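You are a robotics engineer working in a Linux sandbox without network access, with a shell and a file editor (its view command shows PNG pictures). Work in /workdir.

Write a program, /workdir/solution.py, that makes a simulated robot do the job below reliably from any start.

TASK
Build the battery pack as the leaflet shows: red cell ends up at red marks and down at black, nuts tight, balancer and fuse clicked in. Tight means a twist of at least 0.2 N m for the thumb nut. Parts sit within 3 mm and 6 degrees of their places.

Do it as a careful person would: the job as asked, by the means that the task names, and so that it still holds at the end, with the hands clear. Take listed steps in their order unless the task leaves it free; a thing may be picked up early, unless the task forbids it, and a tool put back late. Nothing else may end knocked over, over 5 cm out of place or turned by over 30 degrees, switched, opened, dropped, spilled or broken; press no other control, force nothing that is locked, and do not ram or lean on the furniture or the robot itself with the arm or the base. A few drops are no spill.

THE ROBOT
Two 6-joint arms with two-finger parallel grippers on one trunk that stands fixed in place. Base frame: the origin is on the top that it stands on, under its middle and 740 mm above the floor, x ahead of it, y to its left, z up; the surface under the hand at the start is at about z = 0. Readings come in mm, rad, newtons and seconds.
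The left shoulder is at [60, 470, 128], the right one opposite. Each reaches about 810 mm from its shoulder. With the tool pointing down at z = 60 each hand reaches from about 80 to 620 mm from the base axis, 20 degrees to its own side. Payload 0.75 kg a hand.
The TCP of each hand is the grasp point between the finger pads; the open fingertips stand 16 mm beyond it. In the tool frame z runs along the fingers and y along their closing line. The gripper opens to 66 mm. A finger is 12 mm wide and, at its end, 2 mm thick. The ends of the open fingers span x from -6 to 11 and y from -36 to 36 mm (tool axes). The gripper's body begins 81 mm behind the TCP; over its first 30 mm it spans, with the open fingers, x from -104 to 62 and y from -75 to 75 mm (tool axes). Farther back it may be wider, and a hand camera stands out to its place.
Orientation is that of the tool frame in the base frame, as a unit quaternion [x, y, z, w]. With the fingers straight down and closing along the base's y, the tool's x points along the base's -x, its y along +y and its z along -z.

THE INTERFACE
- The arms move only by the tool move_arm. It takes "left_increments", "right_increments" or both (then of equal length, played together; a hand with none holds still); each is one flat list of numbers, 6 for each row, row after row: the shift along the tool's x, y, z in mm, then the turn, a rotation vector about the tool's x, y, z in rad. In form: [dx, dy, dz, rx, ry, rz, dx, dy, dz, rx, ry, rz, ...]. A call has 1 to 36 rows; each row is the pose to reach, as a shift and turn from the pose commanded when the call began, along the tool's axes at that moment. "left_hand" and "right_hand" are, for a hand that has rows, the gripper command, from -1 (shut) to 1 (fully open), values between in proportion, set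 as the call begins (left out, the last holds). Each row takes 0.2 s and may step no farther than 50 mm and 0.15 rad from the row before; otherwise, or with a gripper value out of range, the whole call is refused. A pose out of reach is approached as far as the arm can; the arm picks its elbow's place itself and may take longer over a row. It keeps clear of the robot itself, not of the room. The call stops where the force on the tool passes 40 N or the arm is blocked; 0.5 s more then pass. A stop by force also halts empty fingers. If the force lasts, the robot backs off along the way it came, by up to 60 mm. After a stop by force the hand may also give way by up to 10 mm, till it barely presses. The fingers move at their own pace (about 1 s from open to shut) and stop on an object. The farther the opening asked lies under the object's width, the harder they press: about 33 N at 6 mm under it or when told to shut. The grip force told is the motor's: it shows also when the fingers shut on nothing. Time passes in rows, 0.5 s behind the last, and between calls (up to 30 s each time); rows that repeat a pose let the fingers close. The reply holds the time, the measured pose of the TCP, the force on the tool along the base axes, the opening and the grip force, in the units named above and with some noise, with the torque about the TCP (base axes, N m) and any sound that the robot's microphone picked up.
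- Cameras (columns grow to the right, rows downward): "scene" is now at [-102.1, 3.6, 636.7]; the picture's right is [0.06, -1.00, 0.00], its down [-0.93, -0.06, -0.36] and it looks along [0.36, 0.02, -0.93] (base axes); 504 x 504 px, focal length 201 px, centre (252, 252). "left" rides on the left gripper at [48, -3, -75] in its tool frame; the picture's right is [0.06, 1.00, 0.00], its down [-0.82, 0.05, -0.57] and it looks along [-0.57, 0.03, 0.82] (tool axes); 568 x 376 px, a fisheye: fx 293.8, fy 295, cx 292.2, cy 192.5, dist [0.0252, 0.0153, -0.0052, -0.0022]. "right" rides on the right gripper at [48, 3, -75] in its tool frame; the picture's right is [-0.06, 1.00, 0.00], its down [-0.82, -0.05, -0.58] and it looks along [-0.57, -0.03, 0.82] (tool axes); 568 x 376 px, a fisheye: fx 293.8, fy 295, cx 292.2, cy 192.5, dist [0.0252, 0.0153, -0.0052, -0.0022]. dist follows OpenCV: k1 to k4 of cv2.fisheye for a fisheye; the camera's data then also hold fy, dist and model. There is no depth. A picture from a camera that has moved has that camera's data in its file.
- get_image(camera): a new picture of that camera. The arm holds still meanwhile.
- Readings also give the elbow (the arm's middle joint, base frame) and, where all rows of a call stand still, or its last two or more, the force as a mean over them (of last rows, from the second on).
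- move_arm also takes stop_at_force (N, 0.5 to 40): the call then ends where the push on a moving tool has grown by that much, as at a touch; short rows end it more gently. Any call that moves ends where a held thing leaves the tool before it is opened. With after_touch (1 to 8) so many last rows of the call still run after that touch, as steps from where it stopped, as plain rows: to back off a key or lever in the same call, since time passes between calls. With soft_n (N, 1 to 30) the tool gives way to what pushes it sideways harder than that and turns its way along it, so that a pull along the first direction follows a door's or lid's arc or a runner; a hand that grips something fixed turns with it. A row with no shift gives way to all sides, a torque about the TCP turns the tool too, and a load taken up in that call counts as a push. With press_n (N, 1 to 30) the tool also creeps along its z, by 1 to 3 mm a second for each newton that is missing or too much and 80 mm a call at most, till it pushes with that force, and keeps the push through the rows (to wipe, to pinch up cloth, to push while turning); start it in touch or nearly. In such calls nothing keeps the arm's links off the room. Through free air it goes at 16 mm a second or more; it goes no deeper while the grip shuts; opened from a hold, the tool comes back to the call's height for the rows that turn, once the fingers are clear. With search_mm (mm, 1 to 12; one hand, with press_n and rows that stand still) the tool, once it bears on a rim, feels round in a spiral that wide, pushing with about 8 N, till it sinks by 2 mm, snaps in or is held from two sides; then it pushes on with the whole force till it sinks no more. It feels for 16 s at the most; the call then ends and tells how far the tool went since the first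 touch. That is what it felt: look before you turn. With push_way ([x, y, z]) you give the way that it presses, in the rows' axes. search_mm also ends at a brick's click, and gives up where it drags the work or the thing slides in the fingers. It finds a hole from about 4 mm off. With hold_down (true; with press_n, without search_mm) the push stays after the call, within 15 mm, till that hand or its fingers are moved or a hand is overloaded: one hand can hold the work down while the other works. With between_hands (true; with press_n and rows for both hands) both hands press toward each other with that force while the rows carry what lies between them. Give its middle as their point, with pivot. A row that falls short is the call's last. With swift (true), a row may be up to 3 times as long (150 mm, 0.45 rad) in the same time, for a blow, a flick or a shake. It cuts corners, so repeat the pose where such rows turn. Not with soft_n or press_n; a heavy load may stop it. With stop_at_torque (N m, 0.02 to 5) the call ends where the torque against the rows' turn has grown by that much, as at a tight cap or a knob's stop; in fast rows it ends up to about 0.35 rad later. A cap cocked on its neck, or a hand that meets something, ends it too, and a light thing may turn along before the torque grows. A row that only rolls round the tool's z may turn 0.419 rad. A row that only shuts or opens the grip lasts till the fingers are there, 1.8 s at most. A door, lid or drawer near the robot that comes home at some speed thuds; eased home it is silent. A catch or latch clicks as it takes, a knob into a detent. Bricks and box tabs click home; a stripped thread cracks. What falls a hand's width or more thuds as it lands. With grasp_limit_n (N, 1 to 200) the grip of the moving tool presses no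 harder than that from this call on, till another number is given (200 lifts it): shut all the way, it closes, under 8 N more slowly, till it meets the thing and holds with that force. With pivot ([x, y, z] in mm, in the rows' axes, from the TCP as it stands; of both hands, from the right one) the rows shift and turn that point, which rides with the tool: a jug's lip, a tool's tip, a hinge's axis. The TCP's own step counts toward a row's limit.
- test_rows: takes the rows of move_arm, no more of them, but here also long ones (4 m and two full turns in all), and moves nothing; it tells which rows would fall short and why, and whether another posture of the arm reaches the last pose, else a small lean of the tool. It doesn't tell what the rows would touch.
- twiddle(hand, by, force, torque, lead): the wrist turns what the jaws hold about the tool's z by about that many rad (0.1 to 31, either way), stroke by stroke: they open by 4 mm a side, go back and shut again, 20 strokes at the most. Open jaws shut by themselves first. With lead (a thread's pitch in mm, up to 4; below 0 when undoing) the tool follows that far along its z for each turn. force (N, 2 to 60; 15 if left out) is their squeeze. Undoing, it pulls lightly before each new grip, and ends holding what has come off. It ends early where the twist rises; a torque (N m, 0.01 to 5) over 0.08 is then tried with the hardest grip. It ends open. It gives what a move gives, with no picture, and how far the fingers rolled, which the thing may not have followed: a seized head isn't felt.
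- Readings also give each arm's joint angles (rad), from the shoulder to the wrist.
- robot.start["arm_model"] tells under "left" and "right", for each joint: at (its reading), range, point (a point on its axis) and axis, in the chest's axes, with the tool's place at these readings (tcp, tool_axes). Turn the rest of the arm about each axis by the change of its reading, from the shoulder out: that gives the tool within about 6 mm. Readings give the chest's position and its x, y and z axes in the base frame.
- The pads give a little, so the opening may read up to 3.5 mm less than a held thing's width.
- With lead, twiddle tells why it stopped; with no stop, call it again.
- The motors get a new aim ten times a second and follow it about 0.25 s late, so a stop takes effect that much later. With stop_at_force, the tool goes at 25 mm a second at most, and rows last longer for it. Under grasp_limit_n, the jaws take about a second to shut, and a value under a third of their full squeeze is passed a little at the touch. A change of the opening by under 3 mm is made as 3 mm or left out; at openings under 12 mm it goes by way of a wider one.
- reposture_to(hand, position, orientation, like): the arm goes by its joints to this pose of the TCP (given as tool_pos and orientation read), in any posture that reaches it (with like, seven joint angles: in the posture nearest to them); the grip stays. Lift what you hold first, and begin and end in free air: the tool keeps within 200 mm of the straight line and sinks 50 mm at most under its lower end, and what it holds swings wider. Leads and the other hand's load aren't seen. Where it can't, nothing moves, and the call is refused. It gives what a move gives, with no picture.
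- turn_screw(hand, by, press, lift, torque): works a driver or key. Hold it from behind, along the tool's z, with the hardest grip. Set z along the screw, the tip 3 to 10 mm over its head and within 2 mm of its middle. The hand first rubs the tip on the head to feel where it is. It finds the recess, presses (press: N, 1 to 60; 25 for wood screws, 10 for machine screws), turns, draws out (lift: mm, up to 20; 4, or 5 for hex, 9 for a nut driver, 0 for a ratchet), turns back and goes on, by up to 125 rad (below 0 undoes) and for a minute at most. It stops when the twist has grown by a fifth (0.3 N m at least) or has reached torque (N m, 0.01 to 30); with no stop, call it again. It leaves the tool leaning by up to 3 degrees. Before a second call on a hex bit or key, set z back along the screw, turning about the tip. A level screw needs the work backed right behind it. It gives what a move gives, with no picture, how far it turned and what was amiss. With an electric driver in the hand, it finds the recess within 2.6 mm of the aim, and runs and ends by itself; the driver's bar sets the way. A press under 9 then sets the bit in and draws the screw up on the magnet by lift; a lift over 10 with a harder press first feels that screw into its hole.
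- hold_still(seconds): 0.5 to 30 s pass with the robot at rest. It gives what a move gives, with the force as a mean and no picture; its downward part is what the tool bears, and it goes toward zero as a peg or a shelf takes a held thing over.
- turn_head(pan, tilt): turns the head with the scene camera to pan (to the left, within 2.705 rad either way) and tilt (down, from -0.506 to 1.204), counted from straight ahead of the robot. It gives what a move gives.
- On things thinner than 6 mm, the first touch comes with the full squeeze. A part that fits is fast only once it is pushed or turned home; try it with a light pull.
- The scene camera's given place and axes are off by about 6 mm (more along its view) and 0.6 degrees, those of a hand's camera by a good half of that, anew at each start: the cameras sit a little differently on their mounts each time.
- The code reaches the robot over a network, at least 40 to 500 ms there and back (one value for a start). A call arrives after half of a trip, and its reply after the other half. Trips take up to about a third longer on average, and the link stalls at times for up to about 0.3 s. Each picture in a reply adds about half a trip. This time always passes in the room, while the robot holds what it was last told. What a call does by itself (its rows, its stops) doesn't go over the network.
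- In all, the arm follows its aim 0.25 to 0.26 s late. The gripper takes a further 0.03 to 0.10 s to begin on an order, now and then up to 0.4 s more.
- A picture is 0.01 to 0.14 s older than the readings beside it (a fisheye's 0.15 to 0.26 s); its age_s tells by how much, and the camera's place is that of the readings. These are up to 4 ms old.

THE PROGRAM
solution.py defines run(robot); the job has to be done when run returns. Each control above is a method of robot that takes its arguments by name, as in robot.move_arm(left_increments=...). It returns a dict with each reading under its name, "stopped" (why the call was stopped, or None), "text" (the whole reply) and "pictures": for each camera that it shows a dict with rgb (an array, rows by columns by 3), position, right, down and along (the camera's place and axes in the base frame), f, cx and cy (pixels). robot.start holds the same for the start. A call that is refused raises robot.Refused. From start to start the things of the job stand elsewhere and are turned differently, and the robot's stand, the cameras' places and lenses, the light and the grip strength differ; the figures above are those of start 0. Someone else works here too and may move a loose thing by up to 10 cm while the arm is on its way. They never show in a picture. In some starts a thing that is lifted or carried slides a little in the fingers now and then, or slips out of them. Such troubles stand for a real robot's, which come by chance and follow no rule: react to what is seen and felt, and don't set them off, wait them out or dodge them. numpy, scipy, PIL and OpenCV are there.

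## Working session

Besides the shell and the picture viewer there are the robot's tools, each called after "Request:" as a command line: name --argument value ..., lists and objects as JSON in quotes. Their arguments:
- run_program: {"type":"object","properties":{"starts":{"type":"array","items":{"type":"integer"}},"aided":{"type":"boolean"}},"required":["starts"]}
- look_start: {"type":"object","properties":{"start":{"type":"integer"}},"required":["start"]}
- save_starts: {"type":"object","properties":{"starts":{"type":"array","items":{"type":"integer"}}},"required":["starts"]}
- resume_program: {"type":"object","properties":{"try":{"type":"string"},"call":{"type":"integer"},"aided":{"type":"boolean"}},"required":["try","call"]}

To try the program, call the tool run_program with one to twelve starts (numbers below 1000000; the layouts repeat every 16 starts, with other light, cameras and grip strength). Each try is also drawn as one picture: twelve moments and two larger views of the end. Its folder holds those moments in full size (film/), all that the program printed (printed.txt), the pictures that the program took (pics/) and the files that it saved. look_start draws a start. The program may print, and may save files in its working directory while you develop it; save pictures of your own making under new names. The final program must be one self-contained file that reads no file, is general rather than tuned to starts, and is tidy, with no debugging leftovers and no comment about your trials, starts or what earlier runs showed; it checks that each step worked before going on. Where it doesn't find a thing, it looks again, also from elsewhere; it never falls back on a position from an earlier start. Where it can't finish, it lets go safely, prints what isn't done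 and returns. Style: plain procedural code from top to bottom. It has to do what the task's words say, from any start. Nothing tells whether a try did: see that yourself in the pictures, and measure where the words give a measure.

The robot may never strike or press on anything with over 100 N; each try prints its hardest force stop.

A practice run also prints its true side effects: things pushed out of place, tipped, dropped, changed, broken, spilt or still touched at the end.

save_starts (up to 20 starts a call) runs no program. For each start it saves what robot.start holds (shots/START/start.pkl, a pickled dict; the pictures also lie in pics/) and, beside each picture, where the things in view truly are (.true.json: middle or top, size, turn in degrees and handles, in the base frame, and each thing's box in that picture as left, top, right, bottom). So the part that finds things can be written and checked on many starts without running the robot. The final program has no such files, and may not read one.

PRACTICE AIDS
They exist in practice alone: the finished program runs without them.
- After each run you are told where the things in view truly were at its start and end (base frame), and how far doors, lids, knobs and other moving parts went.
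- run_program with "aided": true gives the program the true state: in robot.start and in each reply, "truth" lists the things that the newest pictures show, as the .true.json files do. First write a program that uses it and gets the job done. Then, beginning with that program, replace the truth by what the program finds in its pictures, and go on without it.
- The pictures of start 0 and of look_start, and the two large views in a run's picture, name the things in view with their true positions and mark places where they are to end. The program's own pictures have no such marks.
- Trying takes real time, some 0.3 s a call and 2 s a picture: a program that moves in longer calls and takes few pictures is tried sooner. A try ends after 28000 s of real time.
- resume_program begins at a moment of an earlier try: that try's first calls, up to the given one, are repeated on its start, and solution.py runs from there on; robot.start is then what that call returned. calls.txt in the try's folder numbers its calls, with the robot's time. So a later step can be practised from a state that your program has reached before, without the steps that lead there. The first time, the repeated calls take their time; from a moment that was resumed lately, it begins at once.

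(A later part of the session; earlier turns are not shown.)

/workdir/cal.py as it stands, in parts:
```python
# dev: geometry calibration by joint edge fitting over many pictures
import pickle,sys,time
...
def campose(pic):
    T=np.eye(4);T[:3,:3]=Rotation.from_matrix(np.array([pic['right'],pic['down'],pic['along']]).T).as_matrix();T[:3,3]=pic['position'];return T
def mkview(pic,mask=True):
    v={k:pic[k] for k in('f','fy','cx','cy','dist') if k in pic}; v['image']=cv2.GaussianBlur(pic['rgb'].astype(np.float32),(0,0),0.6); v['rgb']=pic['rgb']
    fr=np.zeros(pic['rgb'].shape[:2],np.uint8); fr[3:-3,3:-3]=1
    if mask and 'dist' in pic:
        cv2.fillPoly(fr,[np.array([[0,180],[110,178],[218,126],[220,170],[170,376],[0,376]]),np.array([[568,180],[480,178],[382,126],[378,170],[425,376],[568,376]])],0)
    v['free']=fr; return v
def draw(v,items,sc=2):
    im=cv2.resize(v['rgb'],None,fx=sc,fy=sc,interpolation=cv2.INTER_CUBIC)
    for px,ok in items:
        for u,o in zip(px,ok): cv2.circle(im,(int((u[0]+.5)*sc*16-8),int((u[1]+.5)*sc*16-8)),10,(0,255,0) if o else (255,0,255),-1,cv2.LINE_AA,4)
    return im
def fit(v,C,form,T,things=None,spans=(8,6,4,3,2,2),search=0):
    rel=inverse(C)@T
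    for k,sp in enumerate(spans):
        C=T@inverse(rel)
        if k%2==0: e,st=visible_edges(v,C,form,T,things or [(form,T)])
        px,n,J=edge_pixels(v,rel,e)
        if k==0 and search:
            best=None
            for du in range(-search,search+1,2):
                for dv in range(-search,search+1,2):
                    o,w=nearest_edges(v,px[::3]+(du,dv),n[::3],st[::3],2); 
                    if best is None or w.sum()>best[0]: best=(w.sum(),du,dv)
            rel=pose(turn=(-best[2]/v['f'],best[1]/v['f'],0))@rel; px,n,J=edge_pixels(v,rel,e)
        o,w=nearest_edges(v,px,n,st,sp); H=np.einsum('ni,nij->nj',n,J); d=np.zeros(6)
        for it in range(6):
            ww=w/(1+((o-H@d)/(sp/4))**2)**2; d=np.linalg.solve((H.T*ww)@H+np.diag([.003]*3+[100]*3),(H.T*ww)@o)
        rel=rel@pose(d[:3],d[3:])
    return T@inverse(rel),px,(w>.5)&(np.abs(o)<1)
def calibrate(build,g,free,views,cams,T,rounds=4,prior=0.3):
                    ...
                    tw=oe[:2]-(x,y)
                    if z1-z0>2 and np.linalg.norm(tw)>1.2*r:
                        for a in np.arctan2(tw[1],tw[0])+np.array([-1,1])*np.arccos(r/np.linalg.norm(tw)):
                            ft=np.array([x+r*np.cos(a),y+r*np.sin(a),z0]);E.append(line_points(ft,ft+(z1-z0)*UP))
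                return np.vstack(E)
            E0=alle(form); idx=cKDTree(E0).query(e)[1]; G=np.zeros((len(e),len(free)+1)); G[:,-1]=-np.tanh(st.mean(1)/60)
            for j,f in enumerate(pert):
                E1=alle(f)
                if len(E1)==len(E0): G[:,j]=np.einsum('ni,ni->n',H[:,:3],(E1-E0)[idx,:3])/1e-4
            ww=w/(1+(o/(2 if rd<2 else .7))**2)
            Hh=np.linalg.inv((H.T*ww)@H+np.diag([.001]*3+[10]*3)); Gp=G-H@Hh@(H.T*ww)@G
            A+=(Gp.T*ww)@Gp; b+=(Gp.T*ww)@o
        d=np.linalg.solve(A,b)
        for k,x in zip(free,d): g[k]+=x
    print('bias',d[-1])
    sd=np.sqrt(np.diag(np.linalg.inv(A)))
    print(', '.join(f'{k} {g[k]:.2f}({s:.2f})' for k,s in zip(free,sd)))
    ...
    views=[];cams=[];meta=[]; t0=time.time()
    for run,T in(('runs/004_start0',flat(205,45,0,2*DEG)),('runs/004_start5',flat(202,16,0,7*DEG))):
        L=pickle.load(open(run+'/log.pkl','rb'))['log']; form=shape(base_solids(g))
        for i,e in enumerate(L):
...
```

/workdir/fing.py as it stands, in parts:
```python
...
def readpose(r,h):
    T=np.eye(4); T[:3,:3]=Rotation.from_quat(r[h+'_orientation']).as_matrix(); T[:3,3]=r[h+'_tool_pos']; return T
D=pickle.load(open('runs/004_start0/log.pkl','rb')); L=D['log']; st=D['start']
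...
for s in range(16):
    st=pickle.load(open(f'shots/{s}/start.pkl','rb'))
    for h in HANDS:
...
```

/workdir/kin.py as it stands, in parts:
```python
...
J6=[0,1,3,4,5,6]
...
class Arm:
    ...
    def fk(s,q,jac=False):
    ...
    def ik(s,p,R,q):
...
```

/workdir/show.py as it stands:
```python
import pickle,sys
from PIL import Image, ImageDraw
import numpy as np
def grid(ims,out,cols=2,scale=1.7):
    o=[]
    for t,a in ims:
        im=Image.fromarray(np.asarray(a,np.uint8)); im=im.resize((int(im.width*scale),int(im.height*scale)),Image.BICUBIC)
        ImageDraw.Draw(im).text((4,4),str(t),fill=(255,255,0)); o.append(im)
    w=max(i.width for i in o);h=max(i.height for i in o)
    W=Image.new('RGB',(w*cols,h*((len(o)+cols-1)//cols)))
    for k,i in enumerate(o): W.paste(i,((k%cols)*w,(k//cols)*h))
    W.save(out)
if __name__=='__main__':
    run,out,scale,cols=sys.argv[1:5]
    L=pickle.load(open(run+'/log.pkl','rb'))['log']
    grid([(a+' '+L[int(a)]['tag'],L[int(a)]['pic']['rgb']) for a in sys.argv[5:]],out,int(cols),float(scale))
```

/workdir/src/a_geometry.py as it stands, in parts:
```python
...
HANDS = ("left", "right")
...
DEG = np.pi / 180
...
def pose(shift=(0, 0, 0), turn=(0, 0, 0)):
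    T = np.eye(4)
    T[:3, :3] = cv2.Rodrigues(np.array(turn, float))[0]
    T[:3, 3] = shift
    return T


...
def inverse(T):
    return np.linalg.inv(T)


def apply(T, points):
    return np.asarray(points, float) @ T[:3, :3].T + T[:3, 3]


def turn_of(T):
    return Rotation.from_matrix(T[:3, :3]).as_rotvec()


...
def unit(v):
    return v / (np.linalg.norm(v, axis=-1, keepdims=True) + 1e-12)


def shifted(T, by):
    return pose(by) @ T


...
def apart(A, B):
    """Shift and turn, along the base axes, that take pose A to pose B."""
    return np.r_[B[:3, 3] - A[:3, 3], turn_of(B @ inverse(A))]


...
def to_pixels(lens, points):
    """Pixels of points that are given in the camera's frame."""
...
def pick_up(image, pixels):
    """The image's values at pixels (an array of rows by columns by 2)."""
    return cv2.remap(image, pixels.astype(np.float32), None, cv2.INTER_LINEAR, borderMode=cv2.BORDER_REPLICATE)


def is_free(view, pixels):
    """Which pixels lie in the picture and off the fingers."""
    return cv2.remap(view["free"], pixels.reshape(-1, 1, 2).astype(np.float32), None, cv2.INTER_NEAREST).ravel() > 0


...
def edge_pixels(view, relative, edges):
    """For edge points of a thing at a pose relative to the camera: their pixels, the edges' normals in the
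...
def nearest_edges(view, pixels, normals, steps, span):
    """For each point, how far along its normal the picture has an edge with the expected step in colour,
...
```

```bash
cd /workdir; cat > fing2.py <<'E'
from cal import *
from scipy.optimize import least_squares
def readpose(r,h):
    T=np.eye(4); T[:3,:3]=Rotation.from_quat(r[h+'_orientation']).as_matrix(); T[:3,3]=r[h+'_tool_pos']; return T
sets=[]
for run in ('runs/004_start0','runs/004_start5'):
    D=pickle.load(open(run+'/log.pkl','rb')); L=D['log']; st=D['start']
    for h in HANDS:
        M0=inverse(readpose(st,h))@campose(st['pictures'][h])
        ps=[(mkview(e['pic'],False),33*(1+np.round((e['r'][h+'_finger_gap']/33-1)*2)/2)) for e in L if e['kind']=='pic' and e['h']==h and e['tag'] in('gap','bar','frame')]
        sets.append((M0,ps))
for s in range(16):
    st=pickle.load(open(f'shots/{s}/start.pkl','rb'))
    for h in HANDS:
        sets.append((inverse(readpose(st,h))@campose(st['pictures'][h]),[(mkview(st['pictures'][h],False),66)]))
def outline(g):
    A=np.array([g[0],g[1],-8]);B=np.array([g[2],g[3],g[4]]);B2=np.array([g[2],g[5],g[4]]);C=np.array([g[6],g[5],g[7]]);Dd=np.array([g[8],g[9],-50.])
    return A,B,B2,C,Dd
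def pts(g,gap):
    A,B,B2,C,Dd=outline(g);out=[]
    for sg in(1,-1):
        for a,b,n in((A,B,25),(B2,C,12),(C,Dd,40)):
            sh=(np.arange(n)+1.5)/(n+2); P=a+np.outer(sh,b-a)+[0,gap/2,0]; P[:,1]*=sg; d=unit(b-a)*[1,sg,1]*sg
            out.append(np.c_[P,np.tile(d,(n,1))])
    return np.vstack(out)
g=np.array([9,23.,3.3,2,19,0,-6.4,19,-25,4])
v,gap=sets[0][1][-1]; M=shifted(sets[0][0],(0,-3.3,0))
for k in range(1):
    print(to_pixels(v,apply(inverse(M),np.array(outline(g))+[0,33,0])))
Ms=[];STEP=np.array([60,70,75.])
for M0,ps in sets:
    best=None
    v,gap=ps[-1]; E=pts(g,gap)
    for dx in np.arange(-9,9.1,1.5):
      for dy in np.arange(-9,9.1,1.5):
        for dz in np.arange(-9,9.1,3):
            M=shifted(M0,(dx,dy,dz)); px,n,J=edge_pixels(v,inverse(M),E[::2])
            a=pick_up(v['image'],np.stack([px-3*n,px+3*n],1)).mean(2); sc=np.clip(np.log((a[:,1]+5)/(a[:,0]+5)),-.5,.5).sum()
            if best is None or sc>best[0]: best=(sc,M)
    Ms.append(best[1])
for rd,sp in enumerate((8,8,6,5,4,3,3,2,2,2)):
    A=np.diag(np.full(len(g),1e-3));b=np.zeros(len(g));keep=[]
    for i,(M0,ps) in enumerate(sets):
        Hs=[];Gs=[];os=[];ws=[]
        for v,gap in ps:
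            if gap<5: continue
            E=pts(g,gap);px,n,J=edge_pixels(v,inverse(Ms[i]),E);o,w=nearest_edges(v,px,n,np.tile(STEP,(len(E),1)),sp)
            w=w*is_free(v,px)/(1+(o/(sp/3))**2)
            H=np.einsum('ni,nij->nj',n,J); G=np.stack([np.einsum('ni,ni->n',H[:,:3],(pts(g+1e-4*d,gap)-E)[:,:3])/1e-4 for d in np.eye(len(g))],1)
            Hs.append(H);Gs.append(G);os.append(o);ws.append(w)
        H=np.vstack(Hs);G=np.vstack(Gs);o=np.concatenate(os);w=np.concatenate(ws)
        X=M0@inverse(Ms[i]); x0=np.r_[X[:3,3],turn_of(X)]; P=np.diag([1/3.**2]*3+[1/(.4*DEG)**2]*3)
        Hh=np.linalg.inv((H.T*w)@H+P); r1=(H.T*w)@o-P@x0; HG=(H.T*w)@G
        A+=(G.T*w)@G-HG.T@Hh@HG; b+=(G.T*w)@o-HG.T@Hh@r1; keep.append((Hh,r1,HG,np.mean(w>.5),np.sqrt((w*o*o).sum()/w.sum())))
    d=np.linalg.solve(A,b)*(rd>0); g=g+d
    for i,(Hh,r1,HG,_,_) in enumerate(keep):
        x=Hh@(r1-HG@d); Ms[i]=inverse(inverse(Ms[i])@pose(x[:3],x[3:]))
    print(g,np.mean([k[3] for k in keep]))
print(np.sqrt(np.diag(np.linalg.inv(A))))
for i,(M0,ps) in enumerate(sets):
    dd=apart(M0,Ms[i]); print(i,dd[:3],dd[3:]/DEG,round(keep[i][3],2),round(keep[i][4],2))
out=[]
for i in (0,1,6,9):
    v,gap=sets[i][1][-2 if i==0 else -1]; v,gap=sets[i][1][-3 if i==0 else -1]
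    out.append((i,draw(v,[(edge_pixels(v,inverse(Ms[i]),pts(g,gap))[0],np.ones(154,bool))])[200:,140:1000]))
grid(out,'v/a.png',2,1)
E
export OMP_NUM_THREADS=1; time python3 fing2.py
```

```text
[[485.07 178.35]
 [396.38 148.24]
 [391.39 147.78]
 [385.71 170.39]
 [438.25 368.95]]
[  9.   23.    3.3   2.   19.    0.   -6.4  19.  -25.    4. ] 0.7546897546897546
[ 13.65   3.39   6.46   2.9   17.5    0.21  -3.09  17.3  -26.97   6.76] 0.8633417508417509
[ 14.04   5.62   6.66   3.1   17.27   0.17  -2.96  17.4  -27.54   7.06] 0.804978354978355
[ 13.01   9.6    6.87   2.54  17.26   0.18  -2.97  17.39 -27.62   7.1 ] 0.9521344396344396
[ 12.25  12.36   6.92   2.34  17.25   0.18  -2.97  17.38 -27.62   7.1 ] 0.9592532467532467
[ 12.01  13.23   6.9    2.36  17.25   0.18  -2.97  17.38 -27.61   7.1 ] 0.9560064935064935
[ 11.96  13.39   6.91   2.35  17.26   0.18  -2.97  17.38 -27.62   7.11] 0.9544973544973546
[ 11.94  13.46   6.9    2.37  17.27   0.19  -2.98  17.38 -27.61   7.1 ] 0.9422198172198173
[ 11.94  13.45   6.89   2.38  17.27   0.19  -2.98  17.38 -27.61   7.1 ] 0.9440175565175566
[ 11.94  13.46   6.9    2.36  17.27   0.18  -2.98  17.38 -27.61   7.1 ] 0.9436207311207312
[0.52 0.39 0.51 0.37 0.52 0.04 0.51 0.52 0.56 0.09]
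0 [ 4.15 -3.93 -2.63] [-0.26 -0.02 -0.02] 0.95 0.22
1 [ 1.57 -1.42 -2.65] [ 0.05 -0.32  0.47] 0.97 0.18
2 [-1.35  1.03  5.94] [-0.08 -0.19 -0.16] 0.93 0.23
3 [ 3.99  1.64 -5.26] [-0.12 -0.04 -0.27] 0.97 0.17
4 [ 4.09 -3.95 -2.67] [-0.25  0.02 -0.03] 0.99 0.14
5 [ 1.47 -1.61 -2.6 ] [-0.04 -0.25  0.41] 0.99 0.2
6 [ 0.73 -3.04  5.04] [-0.01  0.1  -0.13] 0.97 0.16
7 [-5.28  0.38  2.86] [0.27 0.09 0.36] 0.97 0.17
8 [3.95 4.84 4.94] [ 0.18  0.21 -0.65] 0.95 0.16
9 [ 1.07  0.62 -2.12] [ 0.23 -0.23  0.38] 0.89 0.22
10 [-0.47 -2.85  0.77] [-0.31 -0.19 -0.08] 0.97 0.18
11 [ 3.21 -2.59 -4.63] [0.05 0.21 0.17] 0.95 0.16
12 [ 4.87  3.37 -4.04] [0.24 0.34 0.17] 1.0 0.17
13 [ 0.83  0.99 -3.94] [-0.18  0.56  0.23] 0.97 0.19
14 [-1.41  1.02  5.8 ] [-0.07 -0.12 -0.16] 0.92 0.22
15 [ 3.95  1.57 -5.25] [-0.12 -0.01 -0.31] 0.95 0.2
16 [-4.42 -1.79  2.63] [-0.17 -0.02 -0.01] 0.91 0.2
17 [0.54 0.47 1.71] [ 0.22 -0.09  0.18] 0.98 0.17
18 [ 2.94  0.92 -7.74] [-0.09 -0.25  0.24] 0.92 0.23
19 [-2.34  2.16 -1.42] [-0.44 -0.18  0.21] 0.97 0.15
20 [-3.06 -1.41  3.58] [ 0.03 -0.06  0.02] 0.91 0.21
21 [2.47 0.35 0.26] [0.13 0.19 0.02] 0.77 0.24
22 [-2.86 -0.45  2.56] [ 0.09 -0.21 -0.28] 0.97 0.18
23 [ 1.25 -4.11  0.25] [ 0.09 -0.01 -0.02] 0.9 0.18
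24 [-6.65 -2.82  4.82] [-0.04  0.07  0.28] 0.98 0.16
25 [ 0.36  2.11 -4.13] [-0.1   0.32  0.25] 0.97 0.15
26 [-3.39 -2.79 -1.26] [-0.23 -0.11 -0.24] 0.93 0.2
27 [-2.7  -0.92 -1.04] [-0.11  0.1  -0.11] 0.89 0.18
28 [ 0.6   0.42 -1.99] [-0.25 -0.07  0.04] 0.82 0.23
29 [-3.79  0.41  5.26] [ 0.23 -0.07  0.03] 0.92 0.17
30 [-2.95 -0.18  4.05] [-0.33  0.26 -0.23] 0.96 0.19
31 [ 2.1  -1.17 -0.9 ] [0.55 0.1  0.16] 0.99 0.16
32 [ 0.35 -1.47  2.87] [-0.09 -0.14 -0.15] 0.99 0.17
33 [ 0.36 -0.3  -4.21] [-0.03  0.17  0.11] 0.96 0.16
34 [-0.36 -0.68  2.13] [-0.34  0.03 -0.26] 1.0 0.15
35 [-3.99  2.7   3.12] [ 0.07 -0.19 -0.03] 0.88 0.21
real	0m34.425s
user	0m33.466s
sys	0m0.669s
```

View /workdir/v/a.png

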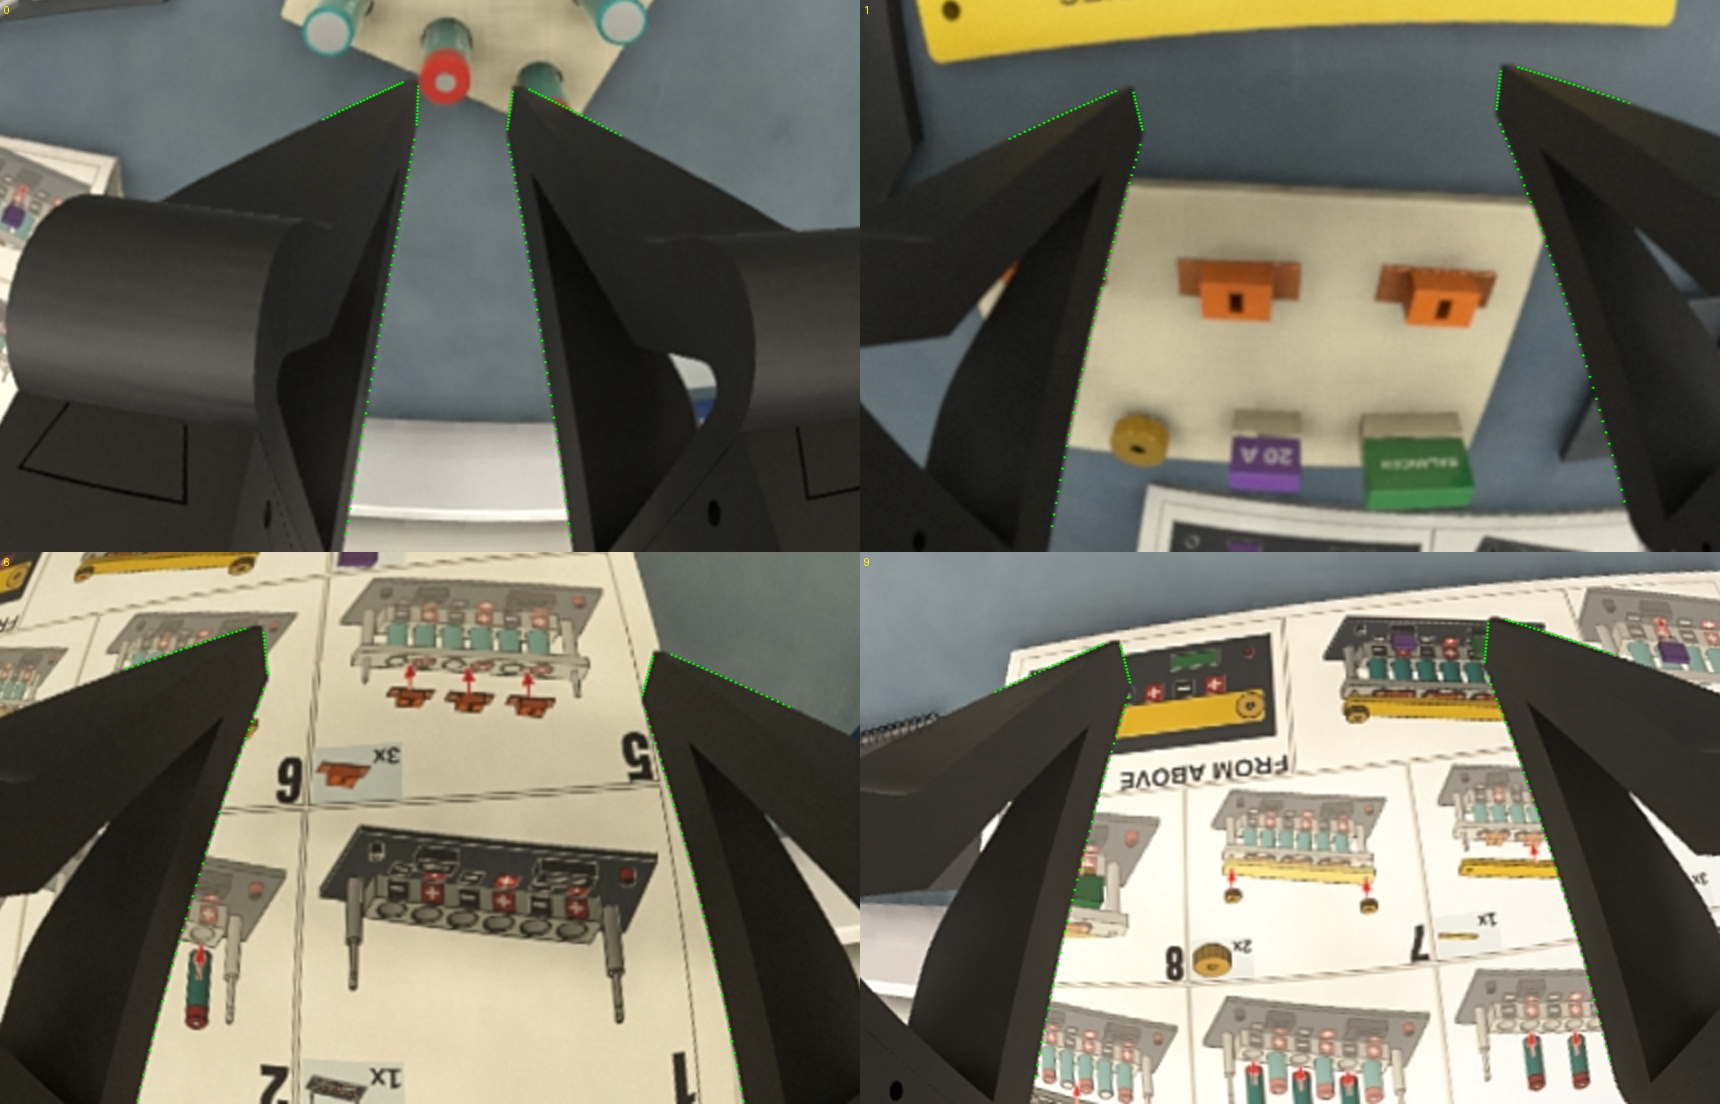

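```bash
cd /workdir; cat > an3.py <<'E'
import pickle,numpy as np
from kin import *
import matplotlib
E
python3 -c "import matplotlib; print(matplotlib.__version__)"; cat > an3.py <<'E'
import pickle,numpy as np
from kin import *
np.set_printoptions(linewidth=200,formatter={'float':lambda x:f'{x:6.2f}'})
for run in ('runs/005_start3','runs/004_start0','runs/004_start5'):
    D=pickle.load(open(run+'/log.pkl','rb')); st=D['start']; X={'left':[],'right':[]}
    for i,e in enumerate(D['log']):
        if e['kind']!='move': continue
        h=e['h'];A=Arm(st,h);r=e['r'];q=np.array(r[h+'_joint angles'])[J6]
        qr,_=A.ik(np.array(r[h+'_tool_pos']),Rot.from_quat(r[h+'_orientation']).as_matrix(),q)
        qc,err=A.ik(*e['cmd'],q); J=A.fk(qr,True)[2]
        tau=J.T@np.r_[np.array(r[h+'_contact_force'])/1000,r[h+'_wrist_torque']]
        if err<.1: X[h].append(np.r_[(qc-qr)*1000,tau])
        if run.endswith('5') and i<60: print(i,e['tag'][:5].ljust(5),(qc-qr)*1000,tau)
    for h in X:
        x=np.array(X[h])
        if len(x)<8: continue
        print(run,h,len(x))
        for j in range(6):
            c=np.polyfit(x[:,6+j],x[:,j],1); print('  joint',j,'slope mrad/Nm %.2f off %.2f'%tuple(c),'resid %.2f'%np.std(x[:,j]-np.polyval(c,x[:,6+j])),'range %.1f %.1f'%(x[:,j].min(),x[:,j].max()),'tau %.2f %.2f'%(x[:,6+j].min(),x[:,6+j].max()))
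E
python3 an3.py; cat runs/005_start3/solution.py | head -40
```

```text
runs/005_start3 left 93
  joint 0 slope mrad/Nm -6.67 off 0.51 resid 2.55 range -8.9 6.5 tau -0.60 0.60
  joint 1 slope mrad/Nm 0.93 off -5.03 resid 5.78 range -21.9 5.0 tau -1.56 1.63
  joint 2 slope mrad/Nm -2.13 off 6.40 resid 4.34 range -8.2 16.0 tau -3.61 3.77
  joint 3 slope mrad/Nm -2.17 off 4.86 resid 0.82 range 3.2 6.8 tau -0.35 0.38
  joint 4 slope mrad/Nm 0.12 off -7.01 resid 2.58 range -13.7 -0.8 tau -2.67 2.18
  joint 5 slope mrad/Nm -32.44 off 0.48 resid 1.38 range -6.2 8.2 tau -0.16 0.17
runs/004_start0 left 52
  joint 0 slope mrad/Nm -10.76 off -3.43 resid 4.94 range -13.6 8.3 tau -0.72 0.95
  joint 1 slope mrad/Nm 4.31 off -3.27 resid 11.41 range -23.2 18.9 tau -1.11 2.34
  joint 2 slope mrad/Nm -2.80 off -4.22 resid 8.95 range -27.8 14.7 tau -3.51 3.63
  joint 3 slope mrad/Nm -11.51 off 11.02 resid 5.73 range -6.7 26.2 tau -0.40 0.50
  joint 4 slope mrad/Nm 0.79 off 0.67 resid 5.76 range -10.3 17.4 tau -2.40 2.34
  joint 5 slope mrad/Nm -40.67 off -6.76 resid 5.41 range -20.8 7.7 tau -0.18 0.16
runs/004_start0 right 9
  joint 0 slope mrad/Nm -5.79 off -0.25 resid 9.25 range -11.1 17.8 tau -0.39 0.88
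  joint 1 slope mrad/Nm 10.63 off 2.66 resid 8.90 range -15.3 27.3 tau -0.35 1.51
  joint 2 slope mrad/Nm -3.55 off -10.24 resid 6.25 range -33.3 5.6 tau -3.06 3.97
  joint 3 slope mrad/Nm -34.45 off 6.69 resid 6.93 range -12.7 20.0 tau -0.24 0.49
  joint 4 slope mrad/Nm 1.30 off 8.28 resid 3.05 range 2.4 14.6 tau -2.64 2.76
  joint 5 slope mrad/Nm -29.74 off -2.36 resid 12.75 range -29.5 17.4 tau -0.10 0.12
0       [-26.16   5.34  -1.97  -4.10   7.19 -26.27] [  0.32  -0.18  -1.86   0.50  -1.07   0.07]
1       [ 13.11  -9.61   7.13   0.95   0.71  15.07] [ -0.12  -0.15  -2.69  -0.08  -1.58  -0.14]
2 base  [  6.95  17.30 -27.02   5.86  11.04  15.28] [  0.27   1.14   3.73   0.15   2.59  -0.15]
4 base  [ -1.22  16.43  -4.55   6.83   2.20  -4.18] [ -0.16  -1.24  -1.09  -0.01  -0.20   0.12]
6 step  [  2.77  12.63  -7.49  10.86   4.71  -0.21] [  0.19  -0.37   0.87   0.06   0.94   0.04]
8 step  [  2.13  11.36 -10.13  13.88  -0.02   1.31] [ -0.43   0.79   2.72  -0.33   1.76  -0.14]
9 step  [  2.33   6.55  -7.48   6.03  -4.98   1.29] [ -0.19   1.32   3.32  -0.15   2.01  -0.06]
11 step  [  2.86   6.07  -6.34   8.95  -5.98   1.96] [ -0.14   1.22   3.40  -0.23   2.09  -0.14]
12 step  [  1.00   9.13 -10.14  12.37   0.75   2.19] [ -0.15   0.38   2.17  -0.18   1.63  -0.10]
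14 step  [ -0.95   3.82  -5.95  14.13  -2.77   0.54] [ -0.39   1.19   3.63  -0.32   2.26  -0.13]
15 step  [  2.56   5.73  -5.30   7.33   0.36   1.58] [ -0.07   0.49   2.89  -0.24   2.16  -0.16]
17 step  [ -1.75  -0.13   1.77   5.32  -4.41  -1.04] [ -0.32   0.47   2.07  -0.06   1.50   0.03]
18 step  [ -4.95  -4.29   5.75   2.83  -5.83  -6.43] [  0.01   0.02  -0.16   0.14  -0.06   0.11]
20 step  [ -5.20  -7.57   8.70   6.32  -5.81  -7.72] [  0.30  -0.35  -1.56   0.25  -1.03   0.10]
21 step  [ -3.08 -11.11  11.29   1.96  -6.97  -7.53] [  0.48  -0.70  -2.61   0.35  -1.71   0.13]
23 step  [ -4.80 -15.63   3.03   5.85   3.66 -10.37] [  0.08   0.02  -3.07   0.22  -2.46   0.12]
24 step  [ -2.98 -18.93   6.20   2.44  -2.17  -8.64] [ -0.02   0.14  -2.37   0.17  -2.05   0.14]
26 step  [ -4.02 -19.85   9.63   3.94  -5.29  -4.57] [  0.24  -0.52  -3.59   0.25  -2.63   0.14]
27 step  [ -5.62 -16.56   7.87   9.29  -6.43  -7.66] [ -0.03  -0.47  -3.90   0.06  -2.84   0.03]
29 step  [ -7.19 -12.08  -0.47   9.23   2.70 -10.00] [  0.41   0.66  -1.60   0.15  -1.67   0.09]
30 step  [ -3.70 -15.21   2.47   3.79  -3.45  -8.25] [  0.17   0.89  -1.63   0.02  -1.81   0.12]
32 step  [ -6.80 -13.72   0.96   3.12   3.78 -10.01] [  0.18  -0.33  -3.78   0.21  -2.80   0.11]
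33 step  [ -2.97  -9.07  -3.71   6.70   1.50  -6.05] [  0.06   0.86   0.22   0.11  -0.31   0.02]
35 step  [  0.55  -5.37  -6.23  11.21   2.37  -2.58] [ -0.34   0.90   0.47  -0.13  -0.01  -0.08]
36 step  [  1.87  -0.96 -10.14   8.80   6.27   1.82] [ -0.02   0.95   1.36  -0.15   0.57  -0.13]
38 step  [  2.89   2.43  -4.03   7.92  -4.64   5.74] [ -0.05   1.08   3.55  -0.19   2.28  -0.18]
39 step  [  0.60   5.88  -8.48  11.38   2.26   3.51] [ -0.33   0.72   1.66  -0.31   1.05  -0.14]
41 step  [  1.85   6.87 -10.04   7.02  -1.44   4.07] [ -0.14   1.16   3.34  -0.07   2.12  -0.04]
42 step  [  3.14  10.15 -12.84   7.56   7.43   5.90] [ -0.11   0.26   1.99  -0.13   1.52  -0.07]
44 step  [  1.84   9.93 -12.48   9.50   2.60   4.89] [ -0.29   0.90   3.51  -0.31   2.31  -0.17]
45 base  [  7.74 -16.61  -9.68   1.40   1.98  11.87] [  0.05   2.19   1.56   0.03   0.10  -0.14]
47 base  [ -2.20   2.12   0.61   8.32  -5.09  -7.33] [  1.46   1.73   3.93  -0.11   2.95   0.12]
49 base  [ -7.00   5.66  -6.70   7.26   0.73   1.69] [ -0.09   0.18   0.82   0.22   0.56  -0.11]
51 base  [ -3.52 -10.63   3.26   6.42   2.16  -2.98] [  0.03  -0.03  -2.63  -0.00  -2.02   0.12]
53 base  [ -5.87 -12.82   8.20   6.73  -3.81  -7.48] [  0.01   0.38  -1.77   0.14  -1.58   0.14]
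55 base  [ -0.95   9.43 -14.45   6.85   0.82   3.10] [ -0.23   1.85   4.15  -0.02   2.91  -0.14]
57 base  [ -0.71  -7.97  -3.91   7.10   8.98  -3.43] [  0.05  -0.14  -2.74   0.21  -1.57   0.09]
59 base  [ -6.09   3.89  -2.85   8.69  -3.16  10.05] [  0.14   1.21   3.63  -0.05   2.17  -0.13]
runs/004_start5 left 52
  joint 0 slope mrad/Nm -4.66 off -1.72 resid 4.31 range -9.0 13.1 tau -0.43 1.46
  joint 1 slope mrad/Nm 3.75 off -1.06 resid 11.15 range -19.9 18.5 tau -1.24 2.19
  joint 2 slope mrad/Nm -2.39 off -2.68 resid 5.23 range -27.0 11.3 tau -3.90 4.15
  joint 3 slope mrad/Nm -19.55 off 7.16 resid 5.36 range -7.2 21.5 tau -0.33 0.36
  joint 4 slope mrad/Nm 0.19 off -1.07 resid 5.21 range -11.9 11.0 tau -2.84 2.95
  joint 5 slope mrad/Nm -49.97 off -2.41 resid 4.61 range -18.7 15.3 tau -0.21 0.17
runs/004_start5 right 9
  joint 0 slope mrad/Nm -13.76 off -2.96 resid 9.21 range -26.2 10.7 tau -0.44 0.47
  joint 1 slope mrad/Nm -1.90 off 2.02 resid 11.14 range -16.9 14.9 tau -0.55 1.04
  joint 2 slope mrad/Nm -4.38 off -8.59 resid 6.91 range -29.5 5.1 tau -2.21 3.54
  joint 3 slope mrad/Nm -22.47 off 12.00 resid 6.26 range -4.1 22.9 tau -0.54 0.50
  joint 4 slope mrad/Nm 3.14 off 6.70 resid 6.19 range -3.6 17.9 tau -1.78 2.29
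  joint 5 slope mrad/Nm -43.94 off -8.21 resid 9.12 range -26.3 8.6 tau -0.17 0.14
import sys; sys.path.insert(0,'/workdir')
from dev import *
def run(robot):
    d=D(robot); t0=time.time(); h='left'; A=d.arm[h]
    def rec(tag):
        d.log[-1]['tag']=tag
    def hold(s):
        d.r=robot.hold_still(seconds=s); d.log.append(dict(kind='move',h=h,tag=f'hold{s}',cmd=d.cmd[h],r=d.r))
    try:
        d.go('right',[230,-400,220],down())
        d.go('left',[200,60,200],down(-60))
        for i in range(4): hold(0.5)
        for i in range(2): hold(3)
        for i in range(10): d.rows(h,[d.cmd[h]],'zero1')
        for i in range(6): d.rows(h,[d.cmd[h]]*8,'zero8')
        for i in range(2): hold(1)
        for ax in range(3):
            for sg in (1,-1):
                for i in range(9):
                    p,R=d.cmd[h]; d.rows(h,[(p+sg*np.eye(3)[ax]*1.0,R)],f'step{ax}{sg:+d}')
        for k in range(4):
            for sg in (-1,1):
                p,R=d.cmd[h]; d.rows(h,[(p+sg*np.eye(3)[2]*2.0*(i+1),R) for i in range(15)],f'ramp{sg:+d}')
        for k in range(3):
            for sg in (-1,1):
                p,R=d.cmd[h]; d.rows(h,[(p+sg*np.eye(3)[2]*2.0*(i+1),R) for i in range(15)],f'rampf{sg:+d}',stop_at_force=30)
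    finally:
        d.save(); print('real',time.time()-t0, t0)Traceback (most recent call last):
  File "<string>", line 1, in <module>
    import matplotlib; print(matplotlib.__version__)
    ^^^^^^^^^^^^^^^^^
ModuleNotFoundError: No module named 'matplotlib'
```

```bash
cd /workdir; df -h . | tail -1; du -sh runs/*; python3 - <<'E'
import json,numpy as np
for s in range(16):
    T=json.load(open(f'shots/{s}/pics/000_scene.true.json'))
    if s==0: print(T if isinstance(T,list) else T.keys()); 
    T=T if isinstance(T,list) else T['things']
    b=[t for t in T if t['name']=='balancer module']
    if not b: continue
    b=b[0]; a=np.radians(b['yaw']+90); R=np.array([[np.cos(a),np.sin(a)],[-np.sin(a),np.cos(a)]])
    print(s,[(t['name'][-4:],*np.round(R@(np.array(t['centre'][:2])-b['centre'][:2])).astype(int).tolist(),(t['yaw']-b['yaw'])) for t in T if t['name'] in('cell link','thumb nut','fuse')])
E
```

```text
/dev/vda        252G  1.6G   80G   2% /
980K	runs/002_start1
15M	runs/003_start0
45M	runs/004_start0
46M	runs/004_start5
6.2M	runs/005_start3
dict_keys(['time_s', 'things'])
0 [('link', -80, -4, -3.0), ('link', -79, -76, 1.0), ('link', -79, -148, 5.0), (' nut', 11, -120, 0.0), (' nut', -24, -165, 0.0), ('fuse', 1, -63, 0.0)]
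1 [('link', -80, -3, -3.0), ('link', -80, -75, 1.0), ('link', -79, -147, 5.0), (' nut', 10, -120, 0.0), (' nut', -24, -165, 0.0), ('fuse', 0, -63, 0.0)]
2 [('link', -81, -2, -3.0), ('link', -81, -74, 1.0), ('link', -81, -146, 5.0), (' nut', 9, -120, 0.0), (' nut', -27, -165, 0.0), ('fuse', -1, -63, 0.0)]
3 [('link', -79, -3, -3.0), ('link', -80, -75, 1.0), ('link', -79, -147, 5.0), (' nut', 11, -120, 0.0), (' nut', -24, -165, 0.0), ('fuse', 0, -64, 0.0)]
4 [('link', -80, -2, -3.0), ('link', -80, -75, 1.0), ('link', -81, -147, 5.0), (' nut', 9, -120, 0.0), (' nut', -26, -165, 0.0), ('fuse', -1, -63, 0.0)]
5 [('link', -80, -4, -3.0), ('link', -79, -75, 1.0), ('link', -79, -148, 5.0), (' nut', 11, -120, 0.0), (' nut', -24, -166, 0.0), ('fuse', 0, -63, 0.0)]
6 [('link', -79, -3, -3.0), ('link', -80, -74, 1.0), ('link', -80, -146, 5.0), (' nut', 10, -120, 0.0), (' nut', -25, -165, 0.0), ('fuse', 0, -63, 0.0)]
7 [('link', -80, -3, -3.0), ('link', -80, -75, 1.0), ('link', -79, -147, 5.0), (' nut', 10, -120, 0.0), (' nut', -24, -165, 0.0), ('fuse', 0, -63, 0.0)]
8 [('link', -80, -3, -3.0), ('link', -80, -75, 1.0), ('link', -81, -147, 5.0), (' nut', 9, -121, 0.0), (' nut', -27, -166, 0.0), ('fuse', 0, -63, 0.0)]
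9 [('link', -81, -3, -3.0), ('link', -81, -75, 1.0), ('link', -81, -147, 5.0), (' nut', 9, -120, 0.0), (' nut', -26, -165, 0.0), ('fuse', 0, -63, 0.0)]
10 [('link', -81, -3, -3.0), ('link', -80, -74, 1.0), ('link', -80, -146, 5.0), (' nut', 10, -120, 0.0), (' nut', -25, -165, 0.0), ('fuse', 0, -63, 0.0)]
11 [('link', -80, -4, -3.0), ('link', -80, -75, 1.0), ('link', -80, -147, 5.0), (' nut', 10, -120, 0.0), (' nut', -25, -165, 0.0), ('fuse', 1, -63, 0.0)]
12 [('link', -80, -3, -3.0), ('link', -80, -76, 1.0), ('link', -80, -147, 5.0), (' nut', 10, -120, 0.0), (' nut', -24, -165, 0.0), ('fuse', 0, -63, 0.0)]
13 [('link', -80, -3, -3.0), ('link', -81, -75, 1.0), ('link', -81, -147, 5.0), (' nut', 10, -121, 0.0), (' nut', -26, -166, 0.0), ('fuse', 0, -63, 0.0)]
14 [('link', -81, -4, -3.0), ('link', -80, -75, 1.0), ('link', -80, -147, 5.0), (' nut', 9, -121, 0.0), (' nut', -25, -165, 0.0), ('fuse', -1, -63, 0.0)]
15 [('link', -80, -2, -3.0), ('link', -80, -75, 1.0), ('link', -81, -146, 5.0), (' nut', 9, -121, 0.0), (' nut', -26, -165, 0.0), ('fuse', 0, -63, 0.0)]
```

```bash
cd /workdir; python3 - <<'E'
import pickle
st=pickle.load(open('shots/3/start.pkl','rb'))
print({k:v for k,v in st.items() if k not in('pictures','text')})
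print({k:v for k,v in st['pictures']['left'].items() if k!='rgb'})
print({k:v for k,v in st['pictures']['scene'].items() if k!='rgb'})
E
```

```text
{'stopped': None, 'time_s': 0.0, 'left_tool_pos': [290.4, 203.2, 271.2], 'left_orientation': [0.001, 1.0, 0.007, -0.006], 'left_contact_force': [0.1, 0.3, 0.4], 'left_wrist_torque': [0.02, 0.01, -0.04], 'left_finger_gap': 66.0, 'left_grasp_force': 0.0, 'left_joint angles': [0.859, 0.0, 0.0, 1.428, 0.002, 1.733, 0.855], 'left_elbow': [99.0, 425.1, 427.9], 'right_tool_pos': [338.6, -91.6, 214.7], 'right_orientation': [-0.004, 1.0, -0.009, -0.007], 'right_contact_force': [1.3, 0.8, 0.3], 'right_wrist_torque': [0.02, -0.02, 0.04], 'right_finger_gap': 66.0, 'right_grasp_force': 0.1, 'right_joint angles': [0.935, 0.419, 0.0, 1.03, 0.002, 1.714, 0.927], 'right_elbow': [164.9, -327.9, 378.0], 'chest position': [-0.1, 0.1, 128.0], 'chest axes': [[1.0, 0.0004, 0.0], [-0.0004, 1.0, 0.0], [0.0, 0.0, 1.0]], 'head pan, tilt': [0.096, 1.201], 'arm_model': {'left': {'at': [0.858, 0.0, 0.0, 1.4275, 0.00122, 1.73364, 0.85539], 'range': [[-3.05433, 3.05433], [-1.81514, 1.22173], [0.0, 0.0], [0.03491, 3.10669], [-3.05433, 3.05433], [-1.8326, 2.19911], [-3.05433, 3.05433]], 'point': [[60.0, 470.0, -48.0], [60.0, 470.0, 0.0], [60.0, 470.0, 0.0], [98.9, 425.0, 300.0], [228.4, 275.2, 328.6], [293.1, 200.3, 342.9], [291.7, 201.8, 238.1]], 'axis': [[0.0, 0.0, -1.0], [0.7565, 0.6539, 0.0], [0.0, 0.0, 0.0], [0.7565, 0.6539, 0.0], [-0.6472, 0.7488, -0.1428], [0.7567, 0.6538, -0.0012], [0.0137, -0.0141, 0.9998]], 'slides': [False, False, False, False, False, False, False], 'tcp': [290.4, 203.1, 143.2], 'tool_axes': [[-0.9999, 0.002, 0.013], [0.0022, 0.9999, 0.014], [-0.0129, 0.0141, -0.9998]]}, 'right': {'at': [0.93567, 0.41888, 0.0, 1.03009, 0.00122, 1.71461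, 0.9266], 'range': [[-3.05433, 3.05433], [-1.81514, 1.22173], [0.0, 0.0], [0.03491, 3.10669], [-3.05433, 3.05433], [-1.8326, 2.19911], [-3.05433, 3.05433]], 'point': [[60.0, -470.0, -48.0], [60.0, -470.0, 0.0], [60.0, -470.0, 0.0], [164.7, -328.0, 249.9], [282.4, -168.2, 274.2], [341.3, -88.3, 286.4], [339.8, -90.0, 181.6]], 'axis': [[0.0, 0.0, 1.0], [-0.805, 0.5932, 0.0], [0.0, 0.0, 0.0], [-0.805, 0.5932, 0.0], [0.5888, 0.7991, 0.1216], [-0.8051, 0.5931, 0.0011], [-0.0139, -0.017, -0.9998]], 'slides': [False, False, False, False, False, False, False], 'tcp': [338.6, -91.7, 86.7], 'tool_axes': [[-0.9999, -0.0084, 0.0133], [-0.0086, 0.9998, -0.0168], [-0.0131, -0.0169, -0.9998]]}}}
{'position': array([244.2, 200.2, 346.9]), 'right': array([-0.0593,  0.9981,  0.0141]), 'down': array([0.824 , 0.0409, 0.5652]), 'along': array([ 0.5635,  0.0452, -0.8249]), 'f': 293.8, 'cx': 292.2, 'cy': 192.5, 'fy': 295.0, 'dist': array([ 0.0252,  0.0153, -0.0052, -0.0022]), 'model': 'fisheye', 'age_s': 0.222}
{'position': array([-102.3,    5.5,  636.7]), 'right': array([ 0.096 , -0.9954,  0.    ]), 'down': array([-0.9277, -0.0895, -0.3624]), 'along': array([ 0.3607,  0.0348, -0.932 ]), 'f': 232.4, 'cx': 252.0, 'cy': 252.0, 'age_s': 0.025}
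```

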